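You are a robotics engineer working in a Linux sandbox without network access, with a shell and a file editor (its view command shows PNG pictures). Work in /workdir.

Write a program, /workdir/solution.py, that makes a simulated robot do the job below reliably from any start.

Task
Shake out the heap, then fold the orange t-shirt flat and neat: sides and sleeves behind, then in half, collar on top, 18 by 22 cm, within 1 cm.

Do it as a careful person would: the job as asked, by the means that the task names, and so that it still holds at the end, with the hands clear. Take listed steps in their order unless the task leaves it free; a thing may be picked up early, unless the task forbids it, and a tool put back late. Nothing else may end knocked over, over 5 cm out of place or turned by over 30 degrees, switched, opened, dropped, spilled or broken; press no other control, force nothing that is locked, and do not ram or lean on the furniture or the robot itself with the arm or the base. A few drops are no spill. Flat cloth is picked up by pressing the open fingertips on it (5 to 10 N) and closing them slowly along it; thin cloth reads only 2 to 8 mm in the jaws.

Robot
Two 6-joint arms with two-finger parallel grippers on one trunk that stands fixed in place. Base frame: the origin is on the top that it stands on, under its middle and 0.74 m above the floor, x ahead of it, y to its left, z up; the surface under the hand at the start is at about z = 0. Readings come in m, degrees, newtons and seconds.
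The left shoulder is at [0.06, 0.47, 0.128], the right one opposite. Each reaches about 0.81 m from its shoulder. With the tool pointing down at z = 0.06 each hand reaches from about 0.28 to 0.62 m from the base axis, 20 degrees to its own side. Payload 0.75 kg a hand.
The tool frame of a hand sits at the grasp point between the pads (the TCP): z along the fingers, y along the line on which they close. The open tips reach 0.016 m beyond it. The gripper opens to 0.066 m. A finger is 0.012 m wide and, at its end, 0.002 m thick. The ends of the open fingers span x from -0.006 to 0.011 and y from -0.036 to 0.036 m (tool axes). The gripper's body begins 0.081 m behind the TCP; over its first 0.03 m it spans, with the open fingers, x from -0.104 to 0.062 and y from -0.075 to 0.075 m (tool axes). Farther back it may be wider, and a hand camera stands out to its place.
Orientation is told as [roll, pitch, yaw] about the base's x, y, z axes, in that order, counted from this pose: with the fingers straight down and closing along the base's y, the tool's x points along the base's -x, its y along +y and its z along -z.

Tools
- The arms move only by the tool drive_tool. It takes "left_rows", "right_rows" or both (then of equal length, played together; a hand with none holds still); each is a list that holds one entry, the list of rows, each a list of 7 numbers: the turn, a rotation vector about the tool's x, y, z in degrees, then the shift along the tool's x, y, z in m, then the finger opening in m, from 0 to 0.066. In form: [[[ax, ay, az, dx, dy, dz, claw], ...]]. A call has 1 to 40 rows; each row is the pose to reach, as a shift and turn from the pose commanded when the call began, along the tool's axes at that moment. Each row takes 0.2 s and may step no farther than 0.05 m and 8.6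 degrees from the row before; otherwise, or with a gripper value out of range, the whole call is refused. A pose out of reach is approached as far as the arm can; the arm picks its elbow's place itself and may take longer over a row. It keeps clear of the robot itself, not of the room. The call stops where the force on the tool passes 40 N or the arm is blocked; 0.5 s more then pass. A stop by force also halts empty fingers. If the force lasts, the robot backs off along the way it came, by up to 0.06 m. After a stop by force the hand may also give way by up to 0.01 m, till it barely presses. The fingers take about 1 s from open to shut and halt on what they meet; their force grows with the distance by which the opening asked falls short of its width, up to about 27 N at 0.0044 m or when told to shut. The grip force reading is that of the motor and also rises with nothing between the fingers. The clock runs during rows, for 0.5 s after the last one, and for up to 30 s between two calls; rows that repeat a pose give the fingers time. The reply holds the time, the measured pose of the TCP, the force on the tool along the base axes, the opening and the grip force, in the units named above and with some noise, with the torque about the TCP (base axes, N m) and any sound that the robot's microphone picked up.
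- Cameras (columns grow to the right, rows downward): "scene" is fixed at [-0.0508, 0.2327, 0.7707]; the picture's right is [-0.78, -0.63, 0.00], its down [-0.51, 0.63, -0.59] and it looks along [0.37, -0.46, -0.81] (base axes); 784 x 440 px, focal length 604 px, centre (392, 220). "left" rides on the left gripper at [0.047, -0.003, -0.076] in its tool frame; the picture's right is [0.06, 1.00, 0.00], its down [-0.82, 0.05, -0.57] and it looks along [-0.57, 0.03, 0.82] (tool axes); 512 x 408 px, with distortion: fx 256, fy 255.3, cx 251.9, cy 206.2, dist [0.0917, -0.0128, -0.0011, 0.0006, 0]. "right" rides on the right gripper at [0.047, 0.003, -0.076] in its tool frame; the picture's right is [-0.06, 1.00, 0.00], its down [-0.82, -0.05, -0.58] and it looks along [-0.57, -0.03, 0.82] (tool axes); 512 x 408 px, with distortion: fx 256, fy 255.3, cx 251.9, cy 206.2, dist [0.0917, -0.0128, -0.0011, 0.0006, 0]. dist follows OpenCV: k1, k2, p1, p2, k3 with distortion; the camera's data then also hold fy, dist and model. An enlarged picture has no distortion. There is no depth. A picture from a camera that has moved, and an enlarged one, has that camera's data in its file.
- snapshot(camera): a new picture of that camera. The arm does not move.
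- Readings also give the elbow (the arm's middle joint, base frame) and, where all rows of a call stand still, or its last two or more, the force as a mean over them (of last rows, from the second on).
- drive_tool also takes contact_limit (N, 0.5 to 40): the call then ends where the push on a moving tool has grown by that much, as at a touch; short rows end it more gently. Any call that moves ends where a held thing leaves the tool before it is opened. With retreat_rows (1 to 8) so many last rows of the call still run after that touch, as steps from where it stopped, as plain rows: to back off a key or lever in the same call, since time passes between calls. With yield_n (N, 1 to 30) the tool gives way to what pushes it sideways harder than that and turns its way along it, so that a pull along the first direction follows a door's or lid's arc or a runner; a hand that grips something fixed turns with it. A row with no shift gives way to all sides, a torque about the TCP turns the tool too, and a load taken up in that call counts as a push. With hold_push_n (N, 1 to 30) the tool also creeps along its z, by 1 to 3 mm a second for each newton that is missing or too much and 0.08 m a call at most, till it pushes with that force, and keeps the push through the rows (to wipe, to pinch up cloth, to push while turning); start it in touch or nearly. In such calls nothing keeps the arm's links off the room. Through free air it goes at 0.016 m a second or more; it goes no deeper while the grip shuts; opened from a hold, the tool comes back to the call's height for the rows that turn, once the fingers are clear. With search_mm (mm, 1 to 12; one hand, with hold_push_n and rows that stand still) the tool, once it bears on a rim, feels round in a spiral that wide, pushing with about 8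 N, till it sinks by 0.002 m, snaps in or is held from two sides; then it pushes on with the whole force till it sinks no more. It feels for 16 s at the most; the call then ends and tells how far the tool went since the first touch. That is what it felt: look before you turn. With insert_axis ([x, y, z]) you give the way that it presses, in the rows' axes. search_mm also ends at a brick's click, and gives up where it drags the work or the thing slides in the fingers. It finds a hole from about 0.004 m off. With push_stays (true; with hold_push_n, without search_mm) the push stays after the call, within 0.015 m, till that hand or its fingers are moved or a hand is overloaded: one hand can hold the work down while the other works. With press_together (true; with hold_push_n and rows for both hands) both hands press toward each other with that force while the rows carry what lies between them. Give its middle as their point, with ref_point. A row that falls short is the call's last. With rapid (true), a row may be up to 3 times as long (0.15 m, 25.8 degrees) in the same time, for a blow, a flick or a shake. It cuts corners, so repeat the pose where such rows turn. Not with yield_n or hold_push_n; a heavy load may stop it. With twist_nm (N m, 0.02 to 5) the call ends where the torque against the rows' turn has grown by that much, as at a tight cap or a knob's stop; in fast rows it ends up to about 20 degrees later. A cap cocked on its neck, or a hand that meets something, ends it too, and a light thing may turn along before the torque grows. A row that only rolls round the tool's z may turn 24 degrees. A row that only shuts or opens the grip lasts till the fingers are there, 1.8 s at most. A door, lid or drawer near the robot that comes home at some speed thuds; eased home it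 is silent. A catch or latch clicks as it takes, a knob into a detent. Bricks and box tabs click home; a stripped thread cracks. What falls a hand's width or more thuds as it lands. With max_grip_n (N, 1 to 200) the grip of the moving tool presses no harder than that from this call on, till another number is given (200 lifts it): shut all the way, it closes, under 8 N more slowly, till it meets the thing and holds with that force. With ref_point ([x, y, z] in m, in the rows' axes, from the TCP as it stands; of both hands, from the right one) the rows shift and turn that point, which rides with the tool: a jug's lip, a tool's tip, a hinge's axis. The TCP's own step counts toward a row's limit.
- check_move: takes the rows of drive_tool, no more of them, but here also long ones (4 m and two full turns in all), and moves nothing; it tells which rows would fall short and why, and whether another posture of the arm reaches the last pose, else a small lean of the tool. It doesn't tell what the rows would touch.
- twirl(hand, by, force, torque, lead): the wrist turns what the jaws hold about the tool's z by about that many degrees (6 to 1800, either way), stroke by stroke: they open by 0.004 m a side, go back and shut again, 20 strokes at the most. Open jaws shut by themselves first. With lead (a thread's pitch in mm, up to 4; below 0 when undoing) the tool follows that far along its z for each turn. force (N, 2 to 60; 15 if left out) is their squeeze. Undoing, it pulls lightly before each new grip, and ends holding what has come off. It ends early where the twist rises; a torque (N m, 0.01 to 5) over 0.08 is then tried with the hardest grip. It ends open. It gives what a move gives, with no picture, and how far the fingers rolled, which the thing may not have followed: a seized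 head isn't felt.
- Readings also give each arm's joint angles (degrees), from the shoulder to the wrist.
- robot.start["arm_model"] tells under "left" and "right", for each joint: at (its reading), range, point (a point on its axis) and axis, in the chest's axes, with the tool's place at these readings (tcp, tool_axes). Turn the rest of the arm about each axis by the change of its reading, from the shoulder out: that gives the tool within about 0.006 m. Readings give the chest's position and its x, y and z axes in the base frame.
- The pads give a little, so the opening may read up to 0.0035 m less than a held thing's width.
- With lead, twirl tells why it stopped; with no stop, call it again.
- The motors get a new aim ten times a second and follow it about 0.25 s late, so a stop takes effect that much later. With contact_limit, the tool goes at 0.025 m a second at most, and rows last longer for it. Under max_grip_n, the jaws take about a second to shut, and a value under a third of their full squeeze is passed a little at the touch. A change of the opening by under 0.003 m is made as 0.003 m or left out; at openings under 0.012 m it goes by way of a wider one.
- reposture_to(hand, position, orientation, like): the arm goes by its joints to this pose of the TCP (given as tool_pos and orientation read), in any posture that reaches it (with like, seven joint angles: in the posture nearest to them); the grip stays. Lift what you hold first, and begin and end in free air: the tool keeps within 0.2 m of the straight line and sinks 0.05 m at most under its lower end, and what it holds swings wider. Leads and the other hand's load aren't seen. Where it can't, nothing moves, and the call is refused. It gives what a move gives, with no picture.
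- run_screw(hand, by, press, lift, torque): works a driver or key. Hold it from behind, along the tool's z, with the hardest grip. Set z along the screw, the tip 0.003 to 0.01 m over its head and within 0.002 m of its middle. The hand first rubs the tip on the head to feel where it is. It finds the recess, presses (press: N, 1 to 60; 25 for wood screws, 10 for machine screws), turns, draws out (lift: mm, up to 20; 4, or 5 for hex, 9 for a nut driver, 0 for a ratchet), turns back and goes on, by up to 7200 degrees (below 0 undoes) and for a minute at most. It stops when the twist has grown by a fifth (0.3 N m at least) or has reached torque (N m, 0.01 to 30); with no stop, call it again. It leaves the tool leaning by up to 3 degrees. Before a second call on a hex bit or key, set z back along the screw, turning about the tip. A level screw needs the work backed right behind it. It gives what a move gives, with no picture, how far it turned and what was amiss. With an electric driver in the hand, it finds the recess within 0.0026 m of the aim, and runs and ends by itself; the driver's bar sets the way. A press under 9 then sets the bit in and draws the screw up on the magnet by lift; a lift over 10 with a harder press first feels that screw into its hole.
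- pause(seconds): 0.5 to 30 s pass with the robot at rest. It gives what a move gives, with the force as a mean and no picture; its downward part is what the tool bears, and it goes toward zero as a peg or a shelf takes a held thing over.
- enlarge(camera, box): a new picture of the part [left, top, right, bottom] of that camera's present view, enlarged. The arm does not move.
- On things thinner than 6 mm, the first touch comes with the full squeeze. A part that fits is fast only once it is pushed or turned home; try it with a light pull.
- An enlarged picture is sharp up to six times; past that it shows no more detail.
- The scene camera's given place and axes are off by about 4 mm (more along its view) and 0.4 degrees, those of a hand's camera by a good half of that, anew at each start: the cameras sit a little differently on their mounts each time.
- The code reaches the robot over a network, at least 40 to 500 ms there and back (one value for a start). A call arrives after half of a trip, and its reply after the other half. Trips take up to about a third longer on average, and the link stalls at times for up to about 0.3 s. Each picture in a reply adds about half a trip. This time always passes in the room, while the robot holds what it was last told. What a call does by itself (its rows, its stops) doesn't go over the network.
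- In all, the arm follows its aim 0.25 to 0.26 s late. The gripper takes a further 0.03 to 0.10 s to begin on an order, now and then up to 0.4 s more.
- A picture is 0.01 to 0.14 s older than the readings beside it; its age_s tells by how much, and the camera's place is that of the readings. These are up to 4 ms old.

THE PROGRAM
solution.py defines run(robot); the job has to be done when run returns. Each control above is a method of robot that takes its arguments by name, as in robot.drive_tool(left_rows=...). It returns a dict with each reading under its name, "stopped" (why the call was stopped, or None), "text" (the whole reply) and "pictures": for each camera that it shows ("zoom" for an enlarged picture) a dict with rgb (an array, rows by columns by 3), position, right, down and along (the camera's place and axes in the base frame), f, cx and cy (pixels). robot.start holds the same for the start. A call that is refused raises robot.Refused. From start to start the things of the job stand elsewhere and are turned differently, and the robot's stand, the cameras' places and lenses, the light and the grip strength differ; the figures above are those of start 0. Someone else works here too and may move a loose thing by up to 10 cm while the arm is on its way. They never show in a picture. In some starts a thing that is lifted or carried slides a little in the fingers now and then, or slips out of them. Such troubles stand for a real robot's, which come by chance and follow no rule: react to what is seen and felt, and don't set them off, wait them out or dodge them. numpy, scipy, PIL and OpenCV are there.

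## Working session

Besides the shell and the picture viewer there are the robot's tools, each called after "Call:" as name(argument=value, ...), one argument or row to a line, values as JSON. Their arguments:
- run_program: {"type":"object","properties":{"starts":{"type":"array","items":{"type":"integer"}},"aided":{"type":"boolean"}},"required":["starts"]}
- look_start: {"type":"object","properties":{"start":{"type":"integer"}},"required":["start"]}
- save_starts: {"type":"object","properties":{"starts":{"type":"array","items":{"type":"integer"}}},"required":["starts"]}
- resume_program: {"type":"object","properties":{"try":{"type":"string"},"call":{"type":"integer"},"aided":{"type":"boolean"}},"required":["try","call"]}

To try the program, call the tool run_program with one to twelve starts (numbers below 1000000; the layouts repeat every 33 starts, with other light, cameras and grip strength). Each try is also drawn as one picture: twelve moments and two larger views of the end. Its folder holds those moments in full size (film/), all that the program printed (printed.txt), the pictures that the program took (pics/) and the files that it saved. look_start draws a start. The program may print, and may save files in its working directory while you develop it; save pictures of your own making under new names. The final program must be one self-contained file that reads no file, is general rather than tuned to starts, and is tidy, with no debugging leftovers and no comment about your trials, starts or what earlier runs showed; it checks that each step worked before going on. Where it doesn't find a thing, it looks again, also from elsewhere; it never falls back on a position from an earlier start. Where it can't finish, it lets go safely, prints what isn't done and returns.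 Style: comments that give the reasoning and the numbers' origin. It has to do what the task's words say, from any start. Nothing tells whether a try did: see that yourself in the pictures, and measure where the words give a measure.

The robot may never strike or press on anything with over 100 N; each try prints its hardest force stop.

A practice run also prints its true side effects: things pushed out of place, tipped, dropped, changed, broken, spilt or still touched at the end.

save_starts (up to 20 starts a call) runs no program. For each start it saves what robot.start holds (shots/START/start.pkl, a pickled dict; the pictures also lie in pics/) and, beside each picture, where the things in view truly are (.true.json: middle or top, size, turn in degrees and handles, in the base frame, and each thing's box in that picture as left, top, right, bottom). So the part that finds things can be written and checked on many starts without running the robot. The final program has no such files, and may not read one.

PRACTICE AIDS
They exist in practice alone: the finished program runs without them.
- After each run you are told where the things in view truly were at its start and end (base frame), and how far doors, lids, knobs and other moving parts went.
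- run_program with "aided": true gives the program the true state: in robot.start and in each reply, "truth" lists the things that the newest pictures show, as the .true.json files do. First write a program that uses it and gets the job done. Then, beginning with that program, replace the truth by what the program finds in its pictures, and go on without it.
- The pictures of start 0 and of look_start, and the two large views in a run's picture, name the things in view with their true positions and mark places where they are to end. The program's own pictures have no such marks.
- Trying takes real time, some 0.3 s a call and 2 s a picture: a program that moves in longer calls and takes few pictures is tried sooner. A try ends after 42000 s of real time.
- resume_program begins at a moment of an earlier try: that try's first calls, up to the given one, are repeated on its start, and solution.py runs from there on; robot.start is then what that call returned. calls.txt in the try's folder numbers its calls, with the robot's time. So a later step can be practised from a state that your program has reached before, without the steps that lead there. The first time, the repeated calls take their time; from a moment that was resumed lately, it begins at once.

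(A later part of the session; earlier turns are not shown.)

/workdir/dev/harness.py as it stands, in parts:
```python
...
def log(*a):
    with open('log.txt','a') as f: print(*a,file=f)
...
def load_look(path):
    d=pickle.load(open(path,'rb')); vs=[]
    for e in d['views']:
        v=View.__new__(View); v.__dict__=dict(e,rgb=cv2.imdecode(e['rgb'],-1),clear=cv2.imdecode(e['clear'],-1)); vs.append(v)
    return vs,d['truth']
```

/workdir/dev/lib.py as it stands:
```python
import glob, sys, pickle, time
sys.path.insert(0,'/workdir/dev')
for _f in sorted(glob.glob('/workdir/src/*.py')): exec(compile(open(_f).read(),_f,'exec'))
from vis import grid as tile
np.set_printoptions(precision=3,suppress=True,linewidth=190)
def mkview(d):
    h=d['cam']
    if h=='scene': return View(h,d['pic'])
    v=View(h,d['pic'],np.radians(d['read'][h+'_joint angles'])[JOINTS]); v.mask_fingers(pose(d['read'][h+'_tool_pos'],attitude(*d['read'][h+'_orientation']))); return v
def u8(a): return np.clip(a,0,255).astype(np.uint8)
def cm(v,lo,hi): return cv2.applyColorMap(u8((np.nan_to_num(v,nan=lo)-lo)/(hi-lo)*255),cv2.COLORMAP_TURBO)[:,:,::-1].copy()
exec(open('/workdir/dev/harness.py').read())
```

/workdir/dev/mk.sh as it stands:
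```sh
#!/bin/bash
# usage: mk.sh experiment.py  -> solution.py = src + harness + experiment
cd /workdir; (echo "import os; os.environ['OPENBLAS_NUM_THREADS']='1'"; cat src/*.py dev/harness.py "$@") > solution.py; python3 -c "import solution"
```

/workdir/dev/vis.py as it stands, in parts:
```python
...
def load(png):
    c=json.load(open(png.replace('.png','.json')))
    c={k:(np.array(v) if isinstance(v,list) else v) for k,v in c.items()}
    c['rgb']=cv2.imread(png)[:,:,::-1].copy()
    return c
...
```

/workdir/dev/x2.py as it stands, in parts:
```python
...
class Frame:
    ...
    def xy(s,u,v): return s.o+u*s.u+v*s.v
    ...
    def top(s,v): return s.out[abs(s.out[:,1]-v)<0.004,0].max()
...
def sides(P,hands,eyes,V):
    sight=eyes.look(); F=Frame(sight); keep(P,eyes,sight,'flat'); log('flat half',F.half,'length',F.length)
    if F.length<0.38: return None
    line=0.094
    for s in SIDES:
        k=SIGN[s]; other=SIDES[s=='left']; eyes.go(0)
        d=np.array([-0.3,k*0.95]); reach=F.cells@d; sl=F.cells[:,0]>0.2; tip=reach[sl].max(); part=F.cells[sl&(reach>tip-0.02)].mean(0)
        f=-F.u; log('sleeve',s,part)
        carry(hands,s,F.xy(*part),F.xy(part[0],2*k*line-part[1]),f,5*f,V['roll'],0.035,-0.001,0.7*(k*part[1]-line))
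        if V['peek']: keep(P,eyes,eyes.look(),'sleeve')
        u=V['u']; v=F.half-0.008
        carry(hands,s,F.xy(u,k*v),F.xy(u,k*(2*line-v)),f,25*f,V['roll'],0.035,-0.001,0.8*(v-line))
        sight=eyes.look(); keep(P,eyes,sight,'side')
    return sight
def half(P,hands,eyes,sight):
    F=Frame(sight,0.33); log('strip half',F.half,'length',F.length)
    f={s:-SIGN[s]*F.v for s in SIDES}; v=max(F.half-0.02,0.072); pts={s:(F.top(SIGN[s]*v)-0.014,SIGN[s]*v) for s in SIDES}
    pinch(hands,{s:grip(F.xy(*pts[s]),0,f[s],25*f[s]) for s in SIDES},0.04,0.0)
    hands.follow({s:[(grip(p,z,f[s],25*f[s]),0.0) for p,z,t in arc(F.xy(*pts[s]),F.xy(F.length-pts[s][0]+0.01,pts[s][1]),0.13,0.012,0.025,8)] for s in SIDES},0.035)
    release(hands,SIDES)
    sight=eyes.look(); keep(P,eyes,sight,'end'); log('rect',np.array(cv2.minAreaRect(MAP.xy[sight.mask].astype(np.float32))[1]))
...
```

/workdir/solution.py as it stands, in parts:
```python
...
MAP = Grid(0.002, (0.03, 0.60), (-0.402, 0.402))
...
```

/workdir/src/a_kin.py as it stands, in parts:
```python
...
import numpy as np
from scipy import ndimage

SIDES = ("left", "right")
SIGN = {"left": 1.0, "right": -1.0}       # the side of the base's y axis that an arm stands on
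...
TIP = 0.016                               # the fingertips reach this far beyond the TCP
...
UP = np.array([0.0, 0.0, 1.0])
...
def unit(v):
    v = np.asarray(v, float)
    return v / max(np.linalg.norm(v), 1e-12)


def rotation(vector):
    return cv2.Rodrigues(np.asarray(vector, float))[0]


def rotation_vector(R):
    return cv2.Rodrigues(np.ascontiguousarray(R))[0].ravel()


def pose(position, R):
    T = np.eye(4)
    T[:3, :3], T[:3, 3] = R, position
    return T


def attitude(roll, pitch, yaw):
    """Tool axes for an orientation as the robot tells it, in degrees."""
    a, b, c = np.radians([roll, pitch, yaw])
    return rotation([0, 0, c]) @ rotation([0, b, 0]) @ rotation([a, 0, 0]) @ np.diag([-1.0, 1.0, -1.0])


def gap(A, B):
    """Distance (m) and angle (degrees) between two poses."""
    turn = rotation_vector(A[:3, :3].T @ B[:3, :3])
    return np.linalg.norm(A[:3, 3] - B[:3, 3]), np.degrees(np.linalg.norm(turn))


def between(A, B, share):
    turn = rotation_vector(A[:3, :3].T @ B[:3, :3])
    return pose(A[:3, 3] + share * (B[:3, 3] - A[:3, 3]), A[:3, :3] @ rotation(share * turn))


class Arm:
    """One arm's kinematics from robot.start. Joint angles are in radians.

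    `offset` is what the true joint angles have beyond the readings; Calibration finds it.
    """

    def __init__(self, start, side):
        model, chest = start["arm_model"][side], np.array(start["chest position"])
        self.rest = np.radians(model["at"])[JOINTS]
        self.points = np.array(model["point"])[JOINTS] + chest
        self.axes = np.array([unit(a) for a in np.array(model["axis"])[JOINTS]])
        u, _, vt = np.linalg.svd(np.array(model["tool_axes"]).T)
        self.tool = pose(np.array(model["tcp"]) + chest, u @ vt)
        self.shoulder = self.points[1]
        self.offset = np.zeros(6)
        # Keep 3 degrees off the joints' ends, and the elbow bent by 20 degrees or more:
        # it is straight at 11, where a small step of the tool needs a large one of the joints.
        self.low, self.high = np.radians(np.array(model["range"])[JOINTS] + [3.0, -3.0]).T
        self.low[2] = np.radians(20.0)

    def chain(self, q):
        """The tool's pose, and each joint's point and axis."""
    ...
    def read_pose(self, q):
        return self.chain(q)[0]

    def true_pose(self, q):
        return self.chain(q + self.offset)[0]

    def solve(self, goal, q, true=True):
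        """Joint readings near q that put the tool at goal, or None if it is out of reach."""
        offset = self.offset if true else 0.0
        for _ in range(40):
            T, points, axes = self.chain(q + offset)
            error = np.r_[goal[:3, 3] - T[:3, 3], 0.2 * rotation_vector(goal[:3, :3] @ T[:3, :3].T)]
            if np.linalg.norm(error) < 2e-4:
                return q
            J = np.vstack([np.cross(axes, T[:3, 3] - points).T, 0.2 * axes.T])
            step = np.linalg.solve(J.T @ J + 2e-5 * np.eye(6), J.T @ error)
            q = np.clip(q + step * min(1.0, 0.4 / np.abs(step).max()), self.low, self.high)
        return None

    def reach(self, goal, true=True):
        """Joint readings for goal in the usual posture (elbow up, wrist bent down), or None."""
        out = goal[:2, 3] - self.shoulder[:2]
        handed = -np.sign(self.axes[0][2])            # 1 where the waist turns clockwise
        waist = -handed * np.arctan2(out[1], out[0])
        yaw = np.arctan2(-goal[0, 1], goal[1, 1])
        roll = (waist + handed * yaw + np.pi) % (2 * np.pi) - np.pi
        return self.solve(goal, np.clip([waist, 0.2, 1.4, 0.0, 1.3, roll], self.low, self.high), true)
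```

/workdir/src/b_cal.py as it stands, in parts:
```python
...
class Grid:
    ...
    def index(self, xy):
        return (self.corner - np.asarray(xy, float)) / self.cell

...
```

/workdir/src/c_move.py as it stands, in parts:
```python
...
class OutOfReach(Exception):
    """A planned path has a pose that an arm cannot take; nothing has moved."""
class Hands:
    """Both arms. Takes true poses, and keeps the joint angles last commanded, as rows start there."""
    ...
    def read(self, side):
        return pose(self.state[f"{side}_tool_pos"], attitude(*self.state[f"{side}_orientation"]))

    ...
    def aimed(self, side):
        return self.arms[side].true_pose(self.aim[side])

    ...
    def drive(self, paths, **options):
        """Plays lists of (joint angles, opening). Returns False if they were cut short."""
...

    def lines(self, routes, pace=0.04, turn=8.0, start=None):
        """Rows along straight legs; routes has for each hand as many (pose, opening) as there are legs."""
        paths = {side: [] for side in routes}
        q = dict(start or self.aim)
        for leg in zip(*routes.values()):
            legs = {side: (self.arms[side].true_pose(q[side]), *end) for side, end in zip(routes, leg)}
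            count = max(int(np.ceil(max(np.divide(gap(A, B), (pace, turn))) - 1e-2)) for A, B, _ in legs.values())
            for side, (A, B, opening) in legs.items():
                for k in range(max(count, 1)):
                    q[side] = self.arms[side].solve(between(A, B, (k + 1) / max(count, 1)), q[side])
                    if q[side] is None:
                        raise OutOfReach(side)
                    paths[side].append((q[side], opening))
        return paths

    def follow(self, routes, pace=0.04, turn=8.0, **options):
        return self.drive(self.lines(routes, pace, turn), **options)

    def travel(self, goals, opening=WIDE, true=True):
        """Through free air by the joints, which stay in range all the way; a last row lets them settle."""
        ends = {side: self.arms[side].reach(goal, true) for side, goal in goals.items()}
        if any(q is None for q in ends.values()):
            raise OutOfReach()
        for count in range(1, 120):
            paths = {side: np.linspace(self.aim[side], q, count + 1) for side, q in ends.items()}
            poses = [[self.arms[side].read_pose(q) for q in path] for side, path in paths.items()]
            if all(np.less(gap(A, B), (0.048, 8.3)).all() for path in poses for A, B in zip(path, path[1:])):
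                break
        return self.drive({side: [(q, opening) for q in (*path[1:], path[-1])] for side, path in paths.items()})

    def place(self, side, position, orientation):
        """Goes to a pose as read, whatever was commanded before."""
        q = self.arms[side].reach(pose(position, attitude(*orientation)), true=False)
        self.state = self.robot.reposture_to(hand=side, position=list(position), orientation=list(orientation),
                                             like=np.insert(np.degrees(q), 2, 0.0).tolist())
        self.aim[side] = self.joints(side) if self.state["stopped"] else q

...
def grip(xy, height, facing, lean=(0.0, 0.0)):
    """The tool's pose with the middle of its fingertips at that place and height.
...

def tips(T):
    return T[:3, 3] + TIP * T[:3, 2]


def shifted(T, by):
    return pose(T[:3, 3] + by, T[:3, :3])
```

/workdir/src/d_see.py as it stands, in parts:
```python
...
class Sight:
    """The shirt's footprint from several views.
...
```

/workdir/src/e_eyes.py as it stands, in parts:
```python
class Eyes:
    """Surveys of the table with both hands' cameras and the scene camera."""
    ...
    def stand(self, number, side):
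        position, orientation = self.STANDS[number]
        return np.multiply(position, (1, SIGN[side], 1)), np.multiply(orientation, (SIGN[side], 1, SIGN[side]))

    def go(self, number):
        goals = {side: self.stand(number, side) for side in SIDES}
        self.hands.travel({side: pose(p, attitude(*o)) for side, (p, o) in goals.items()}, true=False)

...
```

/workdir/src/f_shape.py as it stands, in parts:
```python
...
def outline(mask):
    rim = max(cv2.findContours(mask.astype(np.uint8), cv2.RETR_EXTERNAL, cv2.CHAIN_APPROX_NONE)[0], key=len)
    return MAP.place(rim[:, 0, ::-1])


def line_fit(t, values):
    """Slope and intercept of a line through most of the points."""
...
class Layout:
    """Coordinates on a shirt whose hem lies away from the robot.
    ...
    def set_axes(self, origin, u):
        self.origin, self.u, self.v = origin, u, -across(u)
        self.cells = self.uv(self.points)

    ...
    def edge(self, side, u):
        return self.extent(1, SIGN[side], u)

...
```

View /tmp/m.png

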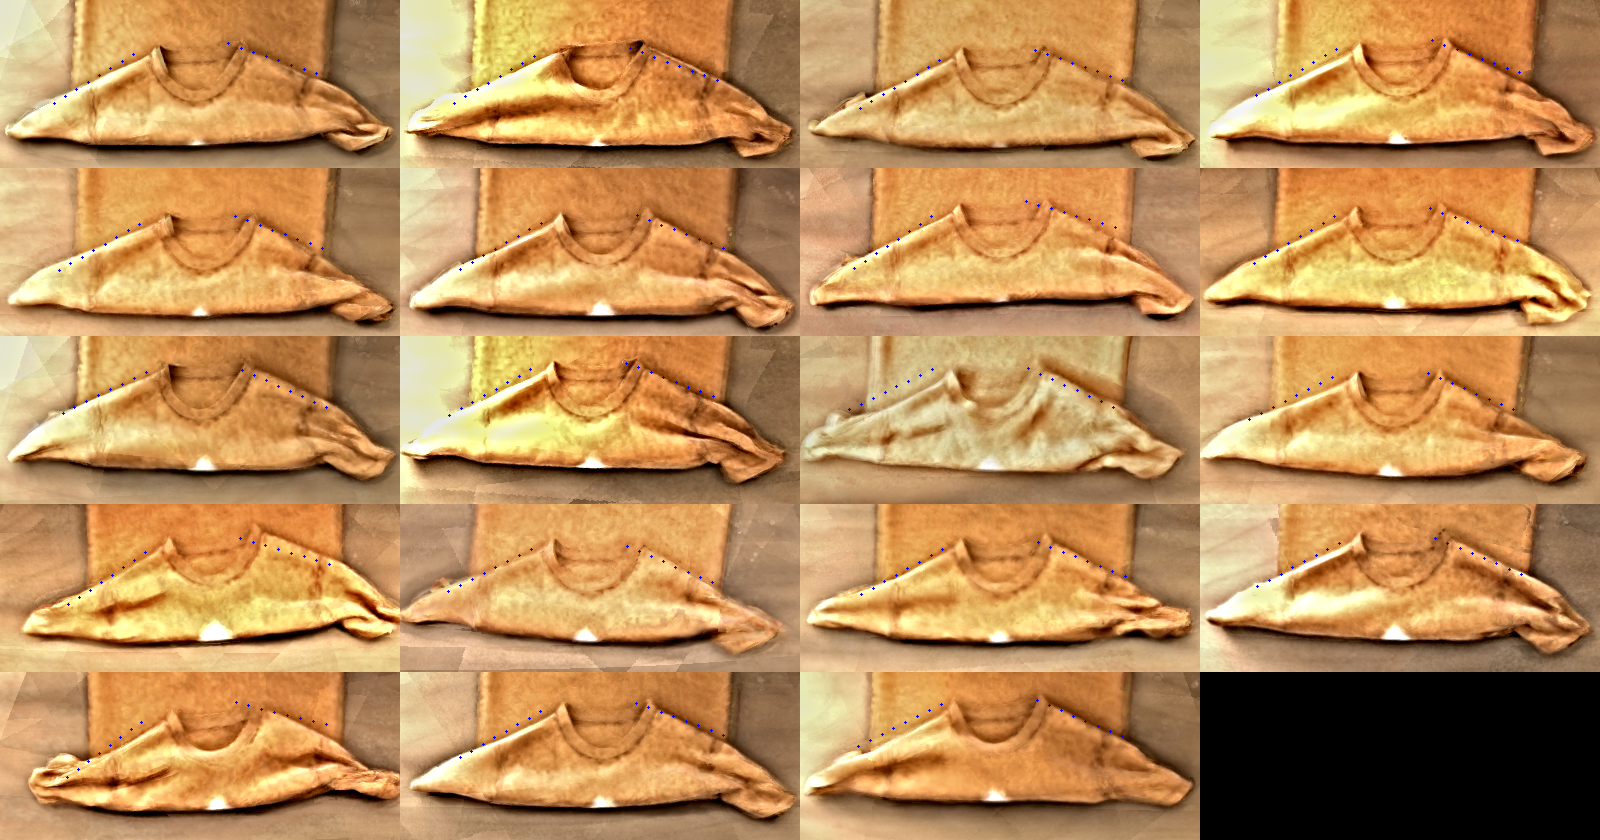

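```bash
cd /workdir; python3 - <<'E'
s=open('src/a_kin.py').read()
a=s.index('    def solve('); b=s.index('    def reach(')
s=s[:a]+'''    def solve(self, goal, q, true=True):
        """Joint readings near q that put the fingertips where goal has them, or None.

        Where a joint is at its end the tool leans instead, by choice about the line on which the
        jaws close, as that keeps both tips level.
        """
        offset = self.offset if true else 0.0
        W = goal[:3, :3] @ np.diag([0.02, 0.005, 0.02]) @ goal[:3, :3].T
        for _ in range(60):
            T, points, axes = self.chain(q + offset)
            error = np.r_[tips(goal) - tips(T), W @ rotation_vector(goal[:3, :3] @ T[:3, :3].T)]
            J = np.vstack([np.cross(axes, tips(T) - points).T, W @ axes.T])
            free = np.ones(6, bool)
            for _ in range(4):
                step = np.linalg.solve((J * free).T @ (J * free) + 1e-6 * np.eye(6), (J * free).T @ error)
                stuck = ((q <= self.low) & (step < 0)) | ((q >= self.high) & (step > 0))
                if not stuck.any():
                    break
                free &= ~stuck
            if np.abs(step).max() < 2e-4:
                break
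            q = np.clip(q + step * min(1.0, 0.25 / np.abs(step).max()), self.low, self.high)
        return q if np.linalg.norm(error[:3]) < 0.002 else None

'''+s[b:]
s=s.replace('''class Arm:''','''def tips(T):
    return T[:3, 3] + TIP * T[:3, 2]


def shifted(T, by):
    return pose(T[:3, 3] + by, T[:3, :3])


class Arm:''').replace("bent by 20 degrees or more","at 28 degrees or more").replace("np.radians(20.0)","np.radians(28.0)")
open('src/a_kin.py','w').write(s)
s=open('src/c_move.py').read()
s=s[:s.index('\n\ndef tips(T)')]
a=s.index('    def lines('); b=s.index('    def follow(')
s=s[:a]+'''    def lines(self, routes, pace=0.04, turn=8.0):
        """Rows along straight legs; routes has for each hand as many (pose, opening) as there are legs."""
        paths = {side: [] for side in routes}
        q = {side: self.aim[side] for side in routes}
        for leg in zip(*routes.values()):
            legs = {side: (self.arms[side].true_pose(q[side]), *end) for side, end in zip(routes, leg)}
            count = max(1, max(int(np.ceil(max(np.divide(gap(A, B), (pace, turn))) - 0.01)) for A, B, _ in legs.values()))
            for k in range(count):
                ends = {side: self.arms[side].solve(between(A, B, (k + 1) / count), q[side]) for side, (A, B, _) in legs.items()}
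                for side, steps in self.steps(q, ends, 1.15 * pace, turn + 0.3).items():
                    paths[side] += [(step, legs[side][2]) for step in steps]
                q = ends
        return paths

    def steps(self, starts, ends, pace, turn):
        """Even steps of the joints, as few as keep each row within that length and turn."""
        if any(q is None for q in ends.values()):
            raise OutOfReach()
        for count in range(1, 120):
            paths = {side: np.linspace(starts[side], q, count + 1) for side, q in ends.items()}
            poses = [[self.arms[side].read_pose(q) for q in path] for side, path in paths.items()]
            if all(np.less(gap(A, B), (pace, turn)).all() for path in poses for A, B in zip(path, path[1:])):
                break
        return {side: path[1:] for side, path in paths.items()}

'''+s[b:]
a=s.index('        if any(q is None for q in ends.values()):\n            raise OutOfReach()\n        for count in range(1, 120):\n            paths = {side: np.linspace(self.aim'); b=s.index('    def place(')
s=s[:a]+'''        paths = self.steps(self.aim, ends, 0.048, 8.3)
        return self.drive({side: [(q, opening) for q in (*path, path[-1])] for side, path in paths.items()})

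    def nearest(self, side, goal):
        """The pose that the arm takes for goal, with whatever lean it needs."""
        q = self.arms[side].reach(goal)
        if q is None:
            raise OutOfReach()
        return self.arms[side].true_pose(q)

'''+s[b:]
open('src/c_move.py','w').write(s)
s=open('src/a_kin.py').read()
s=s.replace('''def between(A, B, share):
    turn = rotation_vector(A[:3, :3].T @ B[:3, :3])
    return pose(A[:3, 3] + share * (B[:3, 3] - A[:3, 3]), A[:3, :3] @ rotation(share * turn))''','''def between(A, B, share):
    """A pose on the way from A to B, with the fingertips on a straight line."""
    R = A[:3, :3] @ rotation(share * rotation_vector(A[:3, :3].T @ B[:3, :3]))
    return pose(tips(A) + share * (tips(B) - tips(A)) - TIP * R[:, 2], R)''')
open('src/a_kin.py','w').write(s)
E
cat > /tmp/a.py <<'E'
import sys,warnings; sys.path.insert(0,'/workdir/dev')
from lib import *
st=pickle.load(open('runs/012_start5/state/33.pkl','rb'))
class R: start=st['start']
h=Hands(R); a=h.arms['left']; print(np.degrees(a.low),np.degrees(a.high))
def show(s,xy,z,f,lean):
    t0=time.time(); T=grip(xy,z,f,lean); q=h.arms[s].reach(T)
    if q is None: print(s,xy,z,f,'NONE'); return
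    P=h.arms[s].true_pose(q); print(s[0],xy,z,f,lean,'z axis',P[:3,2].round(2),'lean %.0f'%np.degrees(np.arccos(-P[2,2])),'jaw tilt %.1f'%np.degrees(np.arcsin(P[2,1])),'err %.1f'%(1000*np.linalg.norm(tips(P)-tips(T))),np.degrees(q).round(0),'%.3f'%(time.time()-t0))
for y in (0.16,0.20,0.23,0.25): show('right',(0.17,y),0,(0,1),(0,15))
show('right',(0.17,0.23),0.08,(0,1),(0,15)); show('right',(0.17,0.09),0.12,(0,1),(0,15)); show('right',(0.17,-0.05),0.02,(0,1),(0,30))
for f in((0,-1),(1,0),(-1,0)):
  for xy in((0.5,0.15),(0.5,0.04)):
    for z in(0,0.08): show('left',xy,z,f,(0,0))
for f in((0,-1),(1,0),(-1,0)): show('left',(0.17,0.23),0,f,(0,0)); show('left',(0.17,-0.06),0.02,f,(0,0))
show('left',(0.55,0.235),0.34,(0,-1),(10,-30)); show('left',(0.415,0),0.13,(-0.5,-0.8),(-7,-13)); show('left',(0.11,0.07),0,(0,-1),(0,-25));show('left',(0.5,0.07),0.03,(0,-1),(0,-25))
for k in range(4):
    p,o=Eyes.STANDS[k]; T=pose(p,attitude(*o)); q=a.reach(T,False); print(gap(T,a.read_pose(q)),np.degrees(q).round(0))
E
python3 /tmp/a.py
```

```text
[-172. -101.   28. -172. -102. -172.] [172.  67. 175. 172. 123. 172.]
r (0.17, 0.16) 0 (0, 1) (0, 15) z axis [ 0.    0.26 -0.97] lean 15 jaw tilt -0.0 err 0.0 [ 79.  58.  37.   3.  70. -12.] 0.004
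r (0.17, 0.2) 0 (0, 1) (0, 15) z axis [ 0.    0.39 -0.92] lean 23 jaw tilt -0.1 err 0.0 [ 79.  64.  28.   4.  66. -12.] 0.004
r (0.17, 0.23) 0 (0, 1) (0, 15) z axis [-0.26  0.59 -0.77] lean 40 jaw tilt 10.5 err 1.2 [ 74.  67.  28.  30.  56. -35.] 0.004
r (0.17, 0.25) 0 (0, 1) (0, 15) z axis [ 0.01  0.61 -0.79] lean 38 jaw tilt -0.2 err 0.1 [ 80.  66.  28.   8.  49. -14.] 0.003
r (0.17, 0.23) 0.08 (0, 1) (0, 15) z axis [ 0.    0.58 -0.82] lean 35 jaw tilt -0.2 err 0.0 [ 79.  58.  28.   7.  59. -12.] 0.003
r (0.17, 0.09) 0.12 (0, 1) (0, 15) z axis [ 0.    0.26 -0.97] lean 15 jaw tilt -0.0 err 0.0 [ 78.  34.  59.   3.  72. -13.] 0.002
r (0.17, -0.05) 0.02 (0, 1) (0, 30) z axis [ 0.    0.5  -0.87] lean 30 jaw tilt -0.0 err 0.0 [ 71.  10. 123.  28.  20. -44.] 0.004
l (0.5, 0.15) 0 (0, -1) (0, 0) z axis [ 0. -0. -1.] lean 0 jaw tilt 0.0 err 0.0 [ 36.  45.  60.  -0.  74. -54.] 0.003
l (0.5, 0.15) 0.08 (0, -1) (0, 0) z axis [ 0. -0. -1.] lean 0 jaw tilt 0.0 err 0.0 [ 36.  42.  51.  -0.  87. -54.] 0.002
l (0.5, 0.04) 0 (0, -1) (0, 0) z axis [ 0.01 -0.14 -0.99] lean 8 jaw tilt 0.5 err 0.0 [ 42.  62.  28.   5.  84. -48.] 0.004
l (0.5, 0.04) 0.08 (0, -1) (0, 0) z axis [ 0.02 -0.24 -0.97] lean 14 jaw tilt 0.9 err 0.0 [ 41.  55.  28.  10.  87. -49.] 0.003
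l (0.5, 0.15) 0 (1, 0) (0, 0) z axis [ 0. -0. -1.] lean 0 jaw tilt -0.0 err 0.0 [36. 45. 60.  0. 74. 36.] 0.002
l (0.5, 0.15) 0.08 (1, 0) (0, 0) z axis [ 0. -0. -1.] lean 0 jaw tilt -0.0 err 0.0 [36. 42. 51.  0. 87. 36.] 0.002
l (0.5, 0.04) 0 (1, 0) (0, 0) z axis [ 0.14 -0.01 -0.99] lean 8 jaw tilt -0.5 err 0.0 [46. 62. 28. -5. 84. 46.] 0.004
l (0.5, 0.04) 0.08 (1, 0) (0, 0) z axis [ 0.24 -0.02 -0.97] lean 14 jaw tilt -0.8 err 0.0 [ 48.  55.  28. -10.  87.  47.] 0.003
l (0.5, 0.15) 0 (-1, 0) (0, 0) z axis [ 0. -0. -1.] lean 0 jaw tilt 0.0 err 0.0 [  36.   45.   60.   -0.   74. -144.] 0.002
l (0.5, 0.15) 0.08 (-1, 0) (0, 0) z axis [ 0. -0. -1.] lean 0 jaw tilt 0.0 err 0.0 [  36.   42.   51.   -0.   87. -144.] 0.002
l (0.5, 0.04) 0 (-1, 0) (0, 0) z axis [ 0.13 -0.01 -0.99] lean 8 jaw tilt 0.5 err 0.0 [  46.   62.   28.   -5.   84. -134.] 0.004
l (0.5, 0.04) 0.08 (-1, 0) (0, 0) z axis [ 0.24 -0.02 -0.97] lean 14 jaw tilt 0.8 err 0.0 [  48.   55.   28.  -10.   87. -133.] 0.003
l (0.17, 0.23) 0 (0, -1) (0, 0) z axis [ 0.  0. -1.] lean 0 jaw tilt 0.0 err 0.0 [ 65.  -1. 137.  -0.  45. -25.] 0.002
l (0.17, -0.06) 0.02 (0, -1) (0, 0) z axis [ 0. -0. -1.] lean 0 jaw tilt 0.0 err 0.0 [ 78.  43.  60.  -0.  77. -12.] 0.002
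l (0.17, 0.23) 0 (1, 0) (0, 0) z axis [-0. -0. -1.] lean 0 jaw tilt -0.0 err 0.0 [ 65.  -1. 137.   0.  45.  65.] 0.003
l (0.17, -0.06) 0.02 (1, 0) (0, 0) z axis [ 0. -0. -1.] lean 0 jaw tilt -0.0 err 0.0 [78. 43. 60.  0. 77. 78.] 0.002
l (0.17, 0.23) 0 (-1, 0) (0, 0) z axis [-0. -0. -1.] lean 0 jaw tilt 0.0 err 0.0 [  65.   -1.  137.   -0.   45. -115.] 0.003
l (0.17, -0.06) 0.02 (-1, 0) (0, 0) z axis [ 0. -0. -1.] lean 0 jaw tilt 0.0 err 0.0 [  78.   43.   60.   -0.   77. -102.] 0.002
l (0.55, 0.235) 0.34 (0, -1) (10, -30) z axis [ 0.17 -0.61 -0.77] lean 39 jaw tilt 10.2 err 0.0 [ 13.  31.  28.  34.  98. -66.] 0.003
l (0.415, 0) 0.13 (-0.5, -0.8) (-7, -13) z axis [-0.14 -0.28 -0.95] lean 18 jaw tilt 1.5 err 0.0 [ 47.  50.  28.  17.  95. -73.] 0.003
l (0.11, 0.07) 0 (0, -1) (0, -25) z axis [ 0.   -0.42 -0.91] lean 25 jaw tilt 0.0 err 0.0 [ 81.   9. 127.  12.  19. -20.] 0.003
l (0.5, 0.07) 0.03 (0, -1) (0, -25) z axis [ 0.   -0.42 -0.91] lean 25 jaw tilt 0.0 err 0.0 [ 35.  43.  63.  23.  61. -64.] 0.002
(np.float64(2.02079709303229e-06), np.float64(0.00766741585286034)) [ 52. -18.  84.  -2. 120. -19.]
(np.float64(2.7176278783727496e-07), np.float64(0.0009768342142811302)) [ 56.  -2.  66.  22. 105.  65.]
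(np.float64(5.997005846941181e-07), np.float64(0.0021470134314979807)) [ 44.  15.  56.  18. 105.  50.]
(np.float64(1.1218421931201748e-06), np.float64(0.004076928201888498)) [ 40.  26.  45.  -0. 109. -75.]
```

```bash
cd /workdir; python3 - <<'E'
s=open('src/a_kin.py').read()
a=s.index("            free = np.ones(6, bool)"); b=s.index("        return q if np.linalg.norm(error")
s=s[:a]+'''            step = np.linalg.solve(J.T @ J + 1e-6 * np.eye(6), J.T @ error)
            bounds = np.maximum(self.low - q, -0.25), np.minimum(self.high - q, 0.25)
            if (step < bounds[0]).any() or (step > bounds[1]).any():
                step = optimize.lsq_linear(1e3 * J, 1e3 * error, bounds, method="bvls").x
            if np.abs(step).max() < 3e-4:
                break
            q = q + step
'''+s[b:]
s=s.replace("from scipy import ndimage","from scipy import ndimage, optimize").replace("for _ in range(60):\n            T, points","for _ in range(30):\n            T, points").replace("        offset = self.offset if true else 0.0\n        W","        offset, q = self.offset if true else 0.0, np.clip(q, self.low, self.high)\n        W")
open('src/a_kin.py','w').write(s)
E
python3 /tmp/a.py | head -12
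cat > dev/x3.py <<'E'

def heap_ends(sight):
    o=outline(sight.mask); d=np.linalg.norm(o[:,None]-o[None],axis=2); i,j=np.unravel_index(d.argmax(),d.shape)
    if o[i,1]<o[j,1]: i,j=j,i
    axis=unit(o[i]-o[j]); cells=MAP.xy[sight.mask]; out={}
    for side,k,s in(('left',i,1),('right',j,-1)):
        part=cells[((o[k]-cells)@axis*s<0.03)&(np.linalg.norm(cells-o[k],axis=1)<0.05)]
        out[side]=(part.mean(0),-s*axis)
    return out
def pinch(hands,goals,opening,above=0.10,slide=None):
    goals={s:hands.nearest(s,T) for s,T in goals.items()}
    low={s:shifted(T,UP*0.008*abs(T[2,0])) for s,T in goals.items()}
    hands.travel({s:shifted(T,UP*above) for s,T in goals.items()},opening)
    hands.follow({s:[(shifted(T,UP*0.02),opening),(T,opening)] for s,T in low.items()},0.025)
    hands.follow({s:[(shifted(T,np.r_[slide.get(s,(0,0)),0] if slide else 0),0.0)] for s,T in low.items()},max_grip_n=25)
    log('PINCH',{s:hands.state[s+'_width'] for s in goals})
def both(x,half,z,lean,fwd=0,w=0.0,y=0.0):
    return {s:(grip((x,y+SIGN[s]*half),z,(0,-SIGN[s]),(fwd,-SIGN[s]*lean)),w) for s in SIDES}
def route(*pts): return {s:[p[s] for p in pts] for s in pts[0]}
def here(hands,by=(0,0,0),w=None,sides=SIDES): return {s:(shifted(hands.aimed(s),by),hands.opening[s] if w is None else w) for s in sides}
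def arc(a,b,height,z0,z1,n=6):
    t=np.linspace(0,np.pi,n+1)[1:]
    return [(a+(b-a)*(1-np.cos(k))/2,z0+(z1-z0)*k/np.pi+height*np.sin(k),k/np.pi) for k in t]
def release(hands,sides,w=0.035):
    log('HELD',{s:hands.state[s+'_width'] for s in sides})
    hands.follow(route(here(hands,w=w,sides=sides),here(hands,(0,0,0.09),w,sides)),0.03)
def stage1(P,hands,eyes):
    for s in SIDES: hands.place(s,*eyes.stand(0,s))
    sight=eyes.look(); ends=heap_ends(sight); keep(P,eyes,sight,'heap',[e[0] for e in ends.values()])
    pinch(hands,{s:grip(p,-0.001,f,15*f) for s,(p,f) in ends.items()},0.045,0.13)
    hands.follow(route(here(hands,(0,0,0.10)),both(0.30,0.17,0.30,30),both(0.32,0.23,0.45,50)),0.045)
    hands.follow(route(*[both(x,0.23,z,50) for x,z in [(0.38,0.41),(0.28,0.46)]*2+[(0.34,0.44)]]),0.125,25,rapid=True)
    hands.follow(route(both(0.55,0.235,0.36,35,20),both(0.54,0.235,0.29,30,10),both(0.46,0.235,0.19,20),both(0.28,0.235,0.025,15)),0.035)
    release(hands,SIDES,0.045)
def unflop(P,hands,eyes,V):
    sight=eyes.look(); F=Layout(sight); vv=np.linspace(-0.12,0.12,25); a,b=line_fit(vv,F.top(vv)); v=V['v']
    um=0.42-0.47*(v-0.06)-V['in']; pts={s:F.xy(2*b+0.012+1.4*a*SIGN[s]*v-um,SIGN[s]*v) for s in SIDES}
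    keep(P,eyes,sight,'flop',pts.values()); log('flop',F.origin,F.u,F.half,a,b)
    f={s:-SIGN[s]*F.v for s in SIDES}
    pinch(hands,{s:grip(pts[s],0.004,f[s],20*f[s]) for s in SIDES},0.035)
    x=F.origin[0]-um-V['drag']; y=F.origin[1]*0.5; log('to x',x)
    hands.follow({s:[(grip(p,z,f[s],20*f[s]),0.0) for p,z,t in arc(pts[s],np.array([x+0.02,y+SIGN[s]*(v+V['out'])]),0.07,0.01,0.035)]+[(grip((x,y+SIGN[s]*(v+V['out'])),0.015,(0,-SIGN[s]),(0,-SIGN[s]*20)),0.0)] for s in SIDES},0.025)
    release(hands,SIDES)
def plan_hem(F,s,line,kind):
    k=SIGN[s]; inward=-k*F.v; e=float(F.edge(s,0.03))
    if kind=='u': u,v,f,l0,l1,use=0.028,e-0.012,inward,20*inward,-5*inward,0.0
    if kind=='in': u,v,f,l0,l1,use=0.02,e-0.02,-F.u,-10*F.u,-10*F.u,0.012
    if kind=='edge': u,v,f,l0,l1,use=0.02,e-0.005,-F.u,-10*F.u,-10*F.u,0.013
    return dict(a=F.xy(u,k*v),b=F.xy(u,k*(2*line-(v-use)+0.008)),f=f,l0=l0,l1=l1,h=0.8*(v-line),slide=inward*0.012*(kind=='edge'))
def plan_sleeve(F,s,line,kind):
    k=SIGN[s]; inward=-k*F.v; d=np.array([-0.1,k*1.0]); reach=F.cells@d; sl=F.cells[:,0]>0.2; tip=reach[sl].max(); u,v=F.cells[sl&(reach>tip-0.035)].mean(0)*[1,k]
    if kind=='far': f,l0,l1,use=-inward,-15*inward,-25*inward,0.0
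    if kind=='u': f,l0,l1,use=inward,20*inward,-15*inward,0.0
    if kind=='v': f,l0,l1,use=-F.u,10*inward*0,-25*inward,0.012; v-=0.005
    return dict(a=F.xy(u,k*v),b=F.xy(u,k*(2*line-(v-use)+0.008)),f=f,l0=l0,l1=l1,h=0.7*(v-line),slide=(0,0))
def carry(hands,plans):
    log('PLAN',plans)
    pinch(hands,{s:grip(p['a'],-0.001,p['f'],p['l0']) for s,p in plans.items()},0.03,0.07,{s:p['slide'] for s,p in plans.items()})
    hands.follow({s:[(grip(q,z,p['f'],p['l0']+t*(p['l1']-p['l0'])),0.0) for q,z,t in arc(p['a']+p['slide'],p['b'],p['h'],0.014,0.02,8)] for s,p in plans.items()},0.025)
    release(hands,list(plans),0.03)
def edges(F): 
    us=np.arange(0.02,0.39,0.04); log('EDGES',*[(F.edge(s,us)*1000).round().astype(int) for s in SIDES])
def sides(P,hands,eyes,V):
    sight=eyes.look(); F=Layout(sight); keep(P,eyes,sight,'flat'); log('flat half',F.half,'length',F.length,F.origin,F.u,sight.area)
    if F.length<0.38: return None
    line=0.088
    for s,(hem,sleeve) in zip(SIDES,V['sides']):
        other=SIDES[s=='left']; H,S=plan_hem(F,s,line,hem),plan_sleeve(F,s,line,sleeve)
        if sleeve=='far': eyes.go(1); carry(hands,{s:H,other:S})
        else: eyes.go(0); carry(hands,{s:H}); carry(hands,{s:S})
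        sight=eyes.look(); keep(P,eyes,sight,'side_'+hem+'_'+sleeve,[H['a'],H['b'],S['a'],S['b']]); F.points=MAP.xy[sight.mask]; F.set_axes(F.origin,F.u); edges(F)
    return sight
def half(P,hands,eyes,sight,V):
    F=Layout(sight,0.35); log('strip half',F.half,'length',F.length); plans={}
    for s in SIDES:
        k=SIGN[s]; f=-k*F.v; v=min(float(F.edge(s,0.36))-0.016,0.08); u=float(F.top(k*v))-V['top']
        plans[s]=dict(a=F.xy(u,k*v),b=F.xy(F.length-u+0.01,k*v),f=f,l0=25*f,l1=25*f,h=0.12,slide=(0,0))
    pinch(hands,{s:grip(p['a'],0.0,p['f'],p['l0']) for s,p in plans.items()},0.04)
    hands.follow({s:[(grip(q,z,p['f'],p['l0']),0.0) for q,z,t in arc(p['a'],p['b'],p['h'],0.014,0.03,8)] for s,p in plans.items()},0.035)
    release(hands,SIDES)
    sight=eyes.look(); keep(P,eyes,sight,'end',[p[k] for p in plans.values() for k in 'ab']); log('rect',np.array(cv2.minAreaRect(MAP.xy[sight.mask].astype(np.float32))[1]))
def run(robot):
    P,hands,eyes=setup(robot); n=START%12
    V=dict(v=(0.10,0.115)[n%2],drag=(0.035,0.02)[n//2%2],out=(0.0,0.008)[n//6],top=(0.012,0.022)[n%2]); V['in']=0.03
    h=('u','in','edge'); sl=('far','u','v','far')
    V['sides']=[(h[n%3],sl[n//3]),(h[(n+1)%3],sl[n//3])]
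    log(V)
    stage1(P,hands,eyes); unflop(P,hands,eyes,V); sight=sides(P,hands,eyes,V)
    if sight: half(P,hands,eyes,sight,V)
E
cat > dev/dry.py <<'E'
# dry run of an experiment: a fake robot that checks row limits; looks come from saved files
import sys,os; sys.path.insert(0,'/workdir/dev')
from lib import *
os.chdir('/workdir'); exec(open(sys.argv[1]).read()); files=[os.path.abspath(f) for f in sys.argv[2:]]; os.chdir('/tmp')
st=pickle.load(open('/workdir/runs/012_start5/state/33.pkl','rb'))
class Fake:
    start=st['start']; Refused=RuntimeError; rows=0
    def reply(s):
        r=dict(st['state'],stopped=None,text='')
        for side in SIDES:
            q=s.hands.aim[side]; r[side+'_joint angles']=np.insert(np.degrees(q),2,0); r[side+'_width']=max(s.hands.opening[side],0.004)
        return r
    def reposture_to(s,**k): return s.reply()
    def drive_tool(s,**k):
        lim=3 if k.get('rapid') else 1
        for n,v in k.items():
            if n.endswith('_rows'):
                Ts=[np.eye(4)]+[pose(r[3:6],rotation(np.radians(r[:3]))) for r in v[0]]; g=np.array([gap(a,b) for a,b in zip(Ts,Ts[1:])]).max(0)
                assert g[0]<0.05*lim and g[1]<8.6*lim and len(v[0])<=40,(g,len(v[0]))
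        s.rows+=len(v[0]) if n.endswith('_rows') else 0
        return s.reply()
sights={f:Sight(load_look(f)[0]) for f in set(files)}
for START in range(12):
    fk=Fake(); it=iter(files)
    def setup(robot,resume=None):
        hands=Hands(fk); fk.hands=hands; eyes=Eyes(hands)
        def look():
            for k in range(4): eyes.go(k)
            return sights[next(it)]
        eyes.look=look; return fk,hands,eyes
    keep=lambda *a:None; log=lambda *a:None
    t0=time.time()
    try: run(fk); print(START,'ok',fk.rows,round(time.time()-t0,1))
    except Exception: print(START,traceback.format_exc()[-700:])
E
R=runs/012_start5; python3 dev/dry.py dev/x3.py $R/look015_heap.pkl $R/look035_flop.pkl $R/look053_flat.pkl $R/look053_flat.pkl $R/look101_side.pkl $R/look119_end.pkl
```

```text
[-172. -101.   28. -172. -102. -172.] [172.  67. 175. 172. 123. 172.]
r (0.17, 0.16) 0 (0, 1) (0, 15) z axis [ 0.    0.26 -0.97] lean 15 jaw tilt -0.0 err 0.0 [ 79.  58.  37.   3.  70. -12.] 0.008
r (0.17, 0.2) 0 (0, 1) (0, 15) z axis [ 0.    0.39 -0.92] lean 23 jaw tilt -0.1 err 0.0 [ 79.  64.  28.   4.  66. -12.] 0.007
r (0.17, 0.23) 0 (0, 1) (0, 15) z axis [ 0.    0.53 -0.85] lean 32 jaw tilt -0.2 err 0.0 [ 79.  65.  28.   6.  56. -13.] 0.008
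r (0.17, 0.25) 0 (0, 1) (0, 15) z axis [ 0.01  0.61 -0.79] lean 38 jaw tilt -0.2 err 0.1 [ 80.  66.  28.   8.  49. -14.] 0.010
r (0.17, 0.23) 0.08 (0, 1) (0, 15) z axis [ 0.    0.58 -0.82] lean 35 jaw tilt -0.2 err 0.0 [ 79.  58.  28.   7.  59. -12.] 0.010
r (0.17, 0.09) 0.12 (0, 1) (0, 15) z axis [ 0.    0.26 -0.97] lean 15 jaw tilt -0.0 err 0.0 [ 78.  34.  59.   3.  72. -13.] 0.004
r (0.17, -0.05) 0.02 (0, 1) (0, 30) z axis [ 0.    0.5  -0.87] lean 30 jaw tilt -0.0 err 0.0 [ 71.  10. 123.  28.  20. -44.] 0.011
l (0.5, 0.15) 0 (0, -1) (0, 0) z axis [ 0. -0. -1.] lean 0 jaw tilt 0.0 err 0.0 [ 36.  45.  60.  -0.  74. -54.] 0.005
l (0.5, 0.15) 0.08 (0, -1) (0, 0) z axis [ 0. -0. -1.] lean 0 jaw tilt 0.0 err 0.0 [ 36.  42.  51.  -0.  87. -54.] 0.004
l (0.5, 0.04) 0 (0, -1) (0, 0) z axis [ 0.01 -0.14 -0.99] lean 8 jaw tilt 0.5 err 0.0 [ 42.  62.  28.   5.  84. -48.] 0.008
l (0.5, 0.04) 0.08 (0, -1) (0, 0) z axis [ 0.02 -0.24 -0.97] lean 14 jaw tilt 0.9 err 0.0 [ 41.  55.  28.  10.  87. -49.] 0.005
0 ok 468 1.3
1 ok 465 1.3
2 ok 467 1.3
3 ok 502 1.2
4 ok 507 1.3
5 ok 502 1.2
6 ok 499 1.2
7 ok 494 1.2
8 ok 497 1.3
9 ok 466 1.4
10 ok 467 1.4
11 ok 465 1.4
```

```bash
cd /workdir; sed -i 's/-10\*F.u,-10\*F.u/-15*F.u,-15*F.u/g' dev/x3.py; dev/mk.sh dev/x3.py
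```

```text
(no output)
```

Call:
run_program(
  starts=[0,1,2,3,4,5,6,7,8,9,10,11],
  aided=true,
)

```text
start 0: the program ran to its end; ended at 76 s after 53 calls; force stops 0; side effects: none; picture: runs/013_start0/film.png
truly, at the start (base frame, m): orange t-shirt middle [0.208, -0.078, 0.032], its own corners (two of the hem, then the upper outer ends) [[0.128, -0.077, 0.001], [0.201, -0.074, 0.001], [0.249, -0.18, 0.001], [0.159, 0.003, 0.001]], the middle of its top edge [0.29, -0.107, 0.005], 21% lying open
truly, at the end (base frame, m): orange t-shirt middle [0.241, -0.036, 0.009], its own corners (two of the hem, then the upper outer ends) [[0.458, -0.002, 0.004], [0.318, -0.227, 0.006], [0.215, -0.212, 0.005], [0.216, 0.196, 0.004]], the middle of its top edge [0.199, -0.02, 0.027], 64% lying open

start 1: the program ran to its end; ended at 92 s after 53 calls; force stops 0; side effects: none; picture: runs/013_start1/film.png
truly, at the start (base frame, m): orange t-shirt middle [0.302, 0.021, 0.032], its own corners (two of the hem, then the upper outer ends) [[0.228, -0.007, 0.001], [0.295, 0.022, 0.001], [0.379, -0.059, 0.001], [0.227, 0.078, 0.001]], the middle of its top edge [0.389, 0.024, 0.005], 21% lying open
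truly, at the end (base frame, m): orange t-shirt middle [0.271, -0.009, 0.005], its own corners (two of the hem, then the upper outer ends) [[0.482, 0.153, 0.003], [0.49, -0.163, 0.007], [0.195, -0.23, 0.014], [0.179, 0.202, 0.003]], the middle of its top edge [0.201, -0.015, 0.006], 81% lying open

start 2: the program ran to its end; ended at 93 s after 53 calls; force stops 0; side effects: none; picture: runs/013_start2/film.png
truly, at the start (base frame, m): orange t-shirt middle [0.203, 0.095, 0.032], its own corners (two of the hem, then the upper outer ends) [[0.125, 0.08, 0.001], [0.196, 0.097, 0.001], [0.265, 0.003, 0.001], [0.138, 0.164, 0.001]], the middle of its top edge [0.289, 0.083, 0.005], 20% lying open
truly, at the end (base frame, m): orange t-shirt middle [0.211, -0.017, 0.009], its own corners (two of the hem, then the upper outer ends) [[0.385, 0.128, 0.01], [0.374, -0.18, 0.008], [0.219, -0.193, 0.006], [0.168, 0.193, 0.009]], the middle of its top edge [0.212, -0.017, 0.014], 61% lying open

start 3: the program ran to its end; ended at 84 s after 53 calls; force stops 0; side effects: none; picture: runs/013_start3/film.png
truly, at the start (base frame, m): orange t-shirt middle [0.303, 0.026, 0.032], its own corners (two of the hem, then the upper outer ends) [[0.227, 0.002, 0.001], [0.295, 0.027, 0.001], [0.375, -0.058, 0.001], [0.23, 0.087, 0.001]], the middle of its top edge [0.389, 0.024, 0.005], 21% lying open
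truly, at the end (base frame, m): orange t-shirt middle [0.249, 0.012, 0.008], its own corners (two of the hem, then the upper outer ends) [[0.372, 0.226, 0.005], [0.486, -0.069, 0.011], [0.23, -0.216, 0.015], [0.162, 0.199, 0.003]], the middle of its top edge [0.228, -0.015, 0.013], 69% lying open

start 4: the program ran to its end; ended at 98 s after 53 calls; force stops 0; side effects: none; picture: runs/013_start4/film.png
truly, at the start (base frame, m): orange t-shirt middle [0.304, -0.003, 0.032], its own corners (two of the hem, then the upper outer ends) [[0.225, -0.01, 0.001], [0.297, 0.001, 0.001], [0.356, -0.1, 0.001], [0.247, 0.073, 0.001]], the middle of its top edge [0.388, -0.023, 0.005], 21% lying open
truly, at the end (base frame, m): orange t-shirt middle [0.239, -0.036, 0.008], its own corners (two of the hem, then the upper outer ends) [[0.465, 0.016, 0.005], [0.34, -0.236, 0.002], [0.216, -0.197, 0.007], [0.217, 0.188, 0.003]], the middle of its top edge [0.196, -0.016, 0.021], 66% lying open

start 5: the program ran to its end; ended at 88 s after 53 calls; force stops 0; side effects: none; picture: runs/013_start5/film.png
truly, at the start (base frame, m): orange t-shirt middle [0.22, 0.104, 0.032], its own corners (two of the hem, then the upper outer ends) [[0.144, 0.127, 0.001], [0.215, 0.109, 0.001], [0.232, -0.006, 0.001], [0.195, 0.195, 0.001]], the middle of its top edge [0.291, 0.054, 0.005], 20% lying open
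truly, at the end (base frame, m): orange t-shirt middle [0.272, -0.014, 0.006], its own corners (two of the hem, then the upper outer ends) [[0.487, 0.144, 0.003], [0.482, -0.164, 0.002], [0.196, -0.211, 0.001], [0.186, 0.203, 0.013]], the middle of its top edge [0.204, -0.022, 0.006], 79% lying open

start 6: the program ran to its end; ended at 91 s after 53 calls; force stops 0; side effects: none; picture: runs/013_start6/film.png
truly, at the start (base frame, m): orange t-shirt middle [0.315, -0.018, 0.032], its own corners (two of the hem, then the upper outer ends) [[0.236, -0.023, 0.001], [0.308, -0.014, 0.001], [0.365, -0.116, 0.001], [0.259, 0.059, 0.001]], the middle of its top edge [0.399, -0.04, 0.005], 20% lying open
truly, at the end (base frame, m): orange t-shirt middle [0.287, -0.017, 0.006], its own corners (two of the hem, then the upper outer ends) [[0.503, 0.135, 0.002], [0.498, -0.181, 0.003], [0.202, -0.219, 0.013], [0.207, 0.196, 0.004]], the middle of its top edge [0.195, -0.015, 0.014], 82% lying open

start 7: the program ran to its end; ended at 73 s after 53 calls; force stops 0; side effects: none; picture: runs/013_start7/film.png
truly, at the start (base frame, m): orange t-shirt middle [0.313, 0.021, 0.032], its own corners (two of the hem, then the upper outer ends) [[0.236, 0.004, 0.001], [0.306, 0.023, 0.001], [0.378, -0.069, 0.001], [0.247, 0.088, 0.001]], the middle of its top edge [0.4, 0.011, 0.005], 20% lying open
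truly, at the end (base frame, m): orange t-shirt middle [0.234, -0.043, 0.007], its own corners (two of the hem, then the upper outer ends) [[0.473, 0.021, 0.002], [0.331, -0.26, 0.002], [0.184, -0.218, 0.005], [0.211, 0.204, 0.01]], the middle of its top edge [0.214, -0.018, 0.017], 69% lying open

start 8: the program ran to its end; ended at 217 s after 119 calls; force stops 0; side effects: none; picture: runs/013_start8/film.png
truly, at the start (base frame, m): orange t-shirt middle [0.336, 0.028, 0.032], its own corners (two of the hem, then the upper outer ends) [[0.257, 0.04, 0.001], [0.33, 0.033, 0.001], [0.365, -0.078, 0.001], [0.297, 0.115, 0.001]], the middle of its top edge [0.413, -0.01, 0.005], 21% lying open
truly, at the end (base frame, m): orange t-shirt middle [0.38, 0.0, 0.014], its own corners (two of the hem, then the upper outer ends) [[0.473, 0.024, 0.013], [0.489, -0.097, 0.009], [0.456, -0.123, 0.003], [0.292, 0.048, 0.008]], the middle of its top edge [0.39, 0.045, 0.031], 35% lying open

start 9: the program ran to its end; ended at 101 s after 53 calls; force stops 0; side effects: none; picture: runs/013_start9/film.png
truly, at the start (base frame, m): orange t-shirt middle [0.279, 0.018, 0.032], its own corners (two of the hem, then the upper outer ends) [[0.2, 0.021, 0.001], [0.273, 0.022, 0.001], [0.318, -0.085, 0.001], [0.232, 0.1, 0.001]], the middle of its top edge [0.36, -0.013, 0.005], 21% lying open
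truly, at the end (base frame, m): orange t-shirt middle [0.2, -0.016, 0.009], its own corners (two of the hem, then the upper outer ends) [[0.379, 0.123, 0.005], [0.356, -0.187, 0.011], [0.189, -0.204, 0.007], [0.167, 0.204, 0.011]], the middle of its top edge [0.204, -0.014, 0.006], 59% lying open

start 10: the program ran to its end; ended at 80 s after 53 calls; force stops 0; side effects: none; picture: runs/013_start10/film.png
truly, at the start (base frame, m): orange t-shirt middle [0.337, 0.076, 0.032], its own corners (two of the hem, then the upper outer ends) [[0.263, 0.046, 0.001], [0.329, 0.077, 0.001], [0.415, -0.002, 0.001], [0.26, 0.131, 0.001]], the middle of its top edge [0.424, 0.081, 0.005], 21% lying open
truly, at the end (base frame, m): orange t-shirt middle [0.241, 0.014, 0.008], its own corners (two of the hem, then the upper outer ends) [[0.358, 0.235, 0.006], [0.482, -0.062, 0.005], [0.225, -0.23, 0.005], [0.196, 0.19, 0.013]], the middle of its top edge [0.204, -0.013, 0.013], 71% lying open

start 11: the program ran to its end; ended at 76 s after 53 calls; force stops 0; side effects: none; picture: runs/013_start11/film.png
truly, at the start (base frame, m): orange t-shirt middle [0.293, -0.008, 0.032], its own corners (two of the hem, then the upper outer ends) [[0.215, -0.023, 0.001], [0.286, -0.006, 0.001], [0.354, -0.101, 0.001], [0.229, 0.061, 0.001]], the middle of its top edge [0.379, -0.021, 0.005], 21% lying open
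truly, at the end (base frame, m): orange t-shirt middle [0.262, 0.013, 0.008], its own corners (two of the hem, then the upper outer ends) [[0.396, 0.203, 0.002], [0.496, -0.078, 0.009], [0.241, -0.218, 0.007], [0.173, 0.212, 0.013]], the middle of its top edge [0.247, -0.016, 0.009], 71% lying open
```

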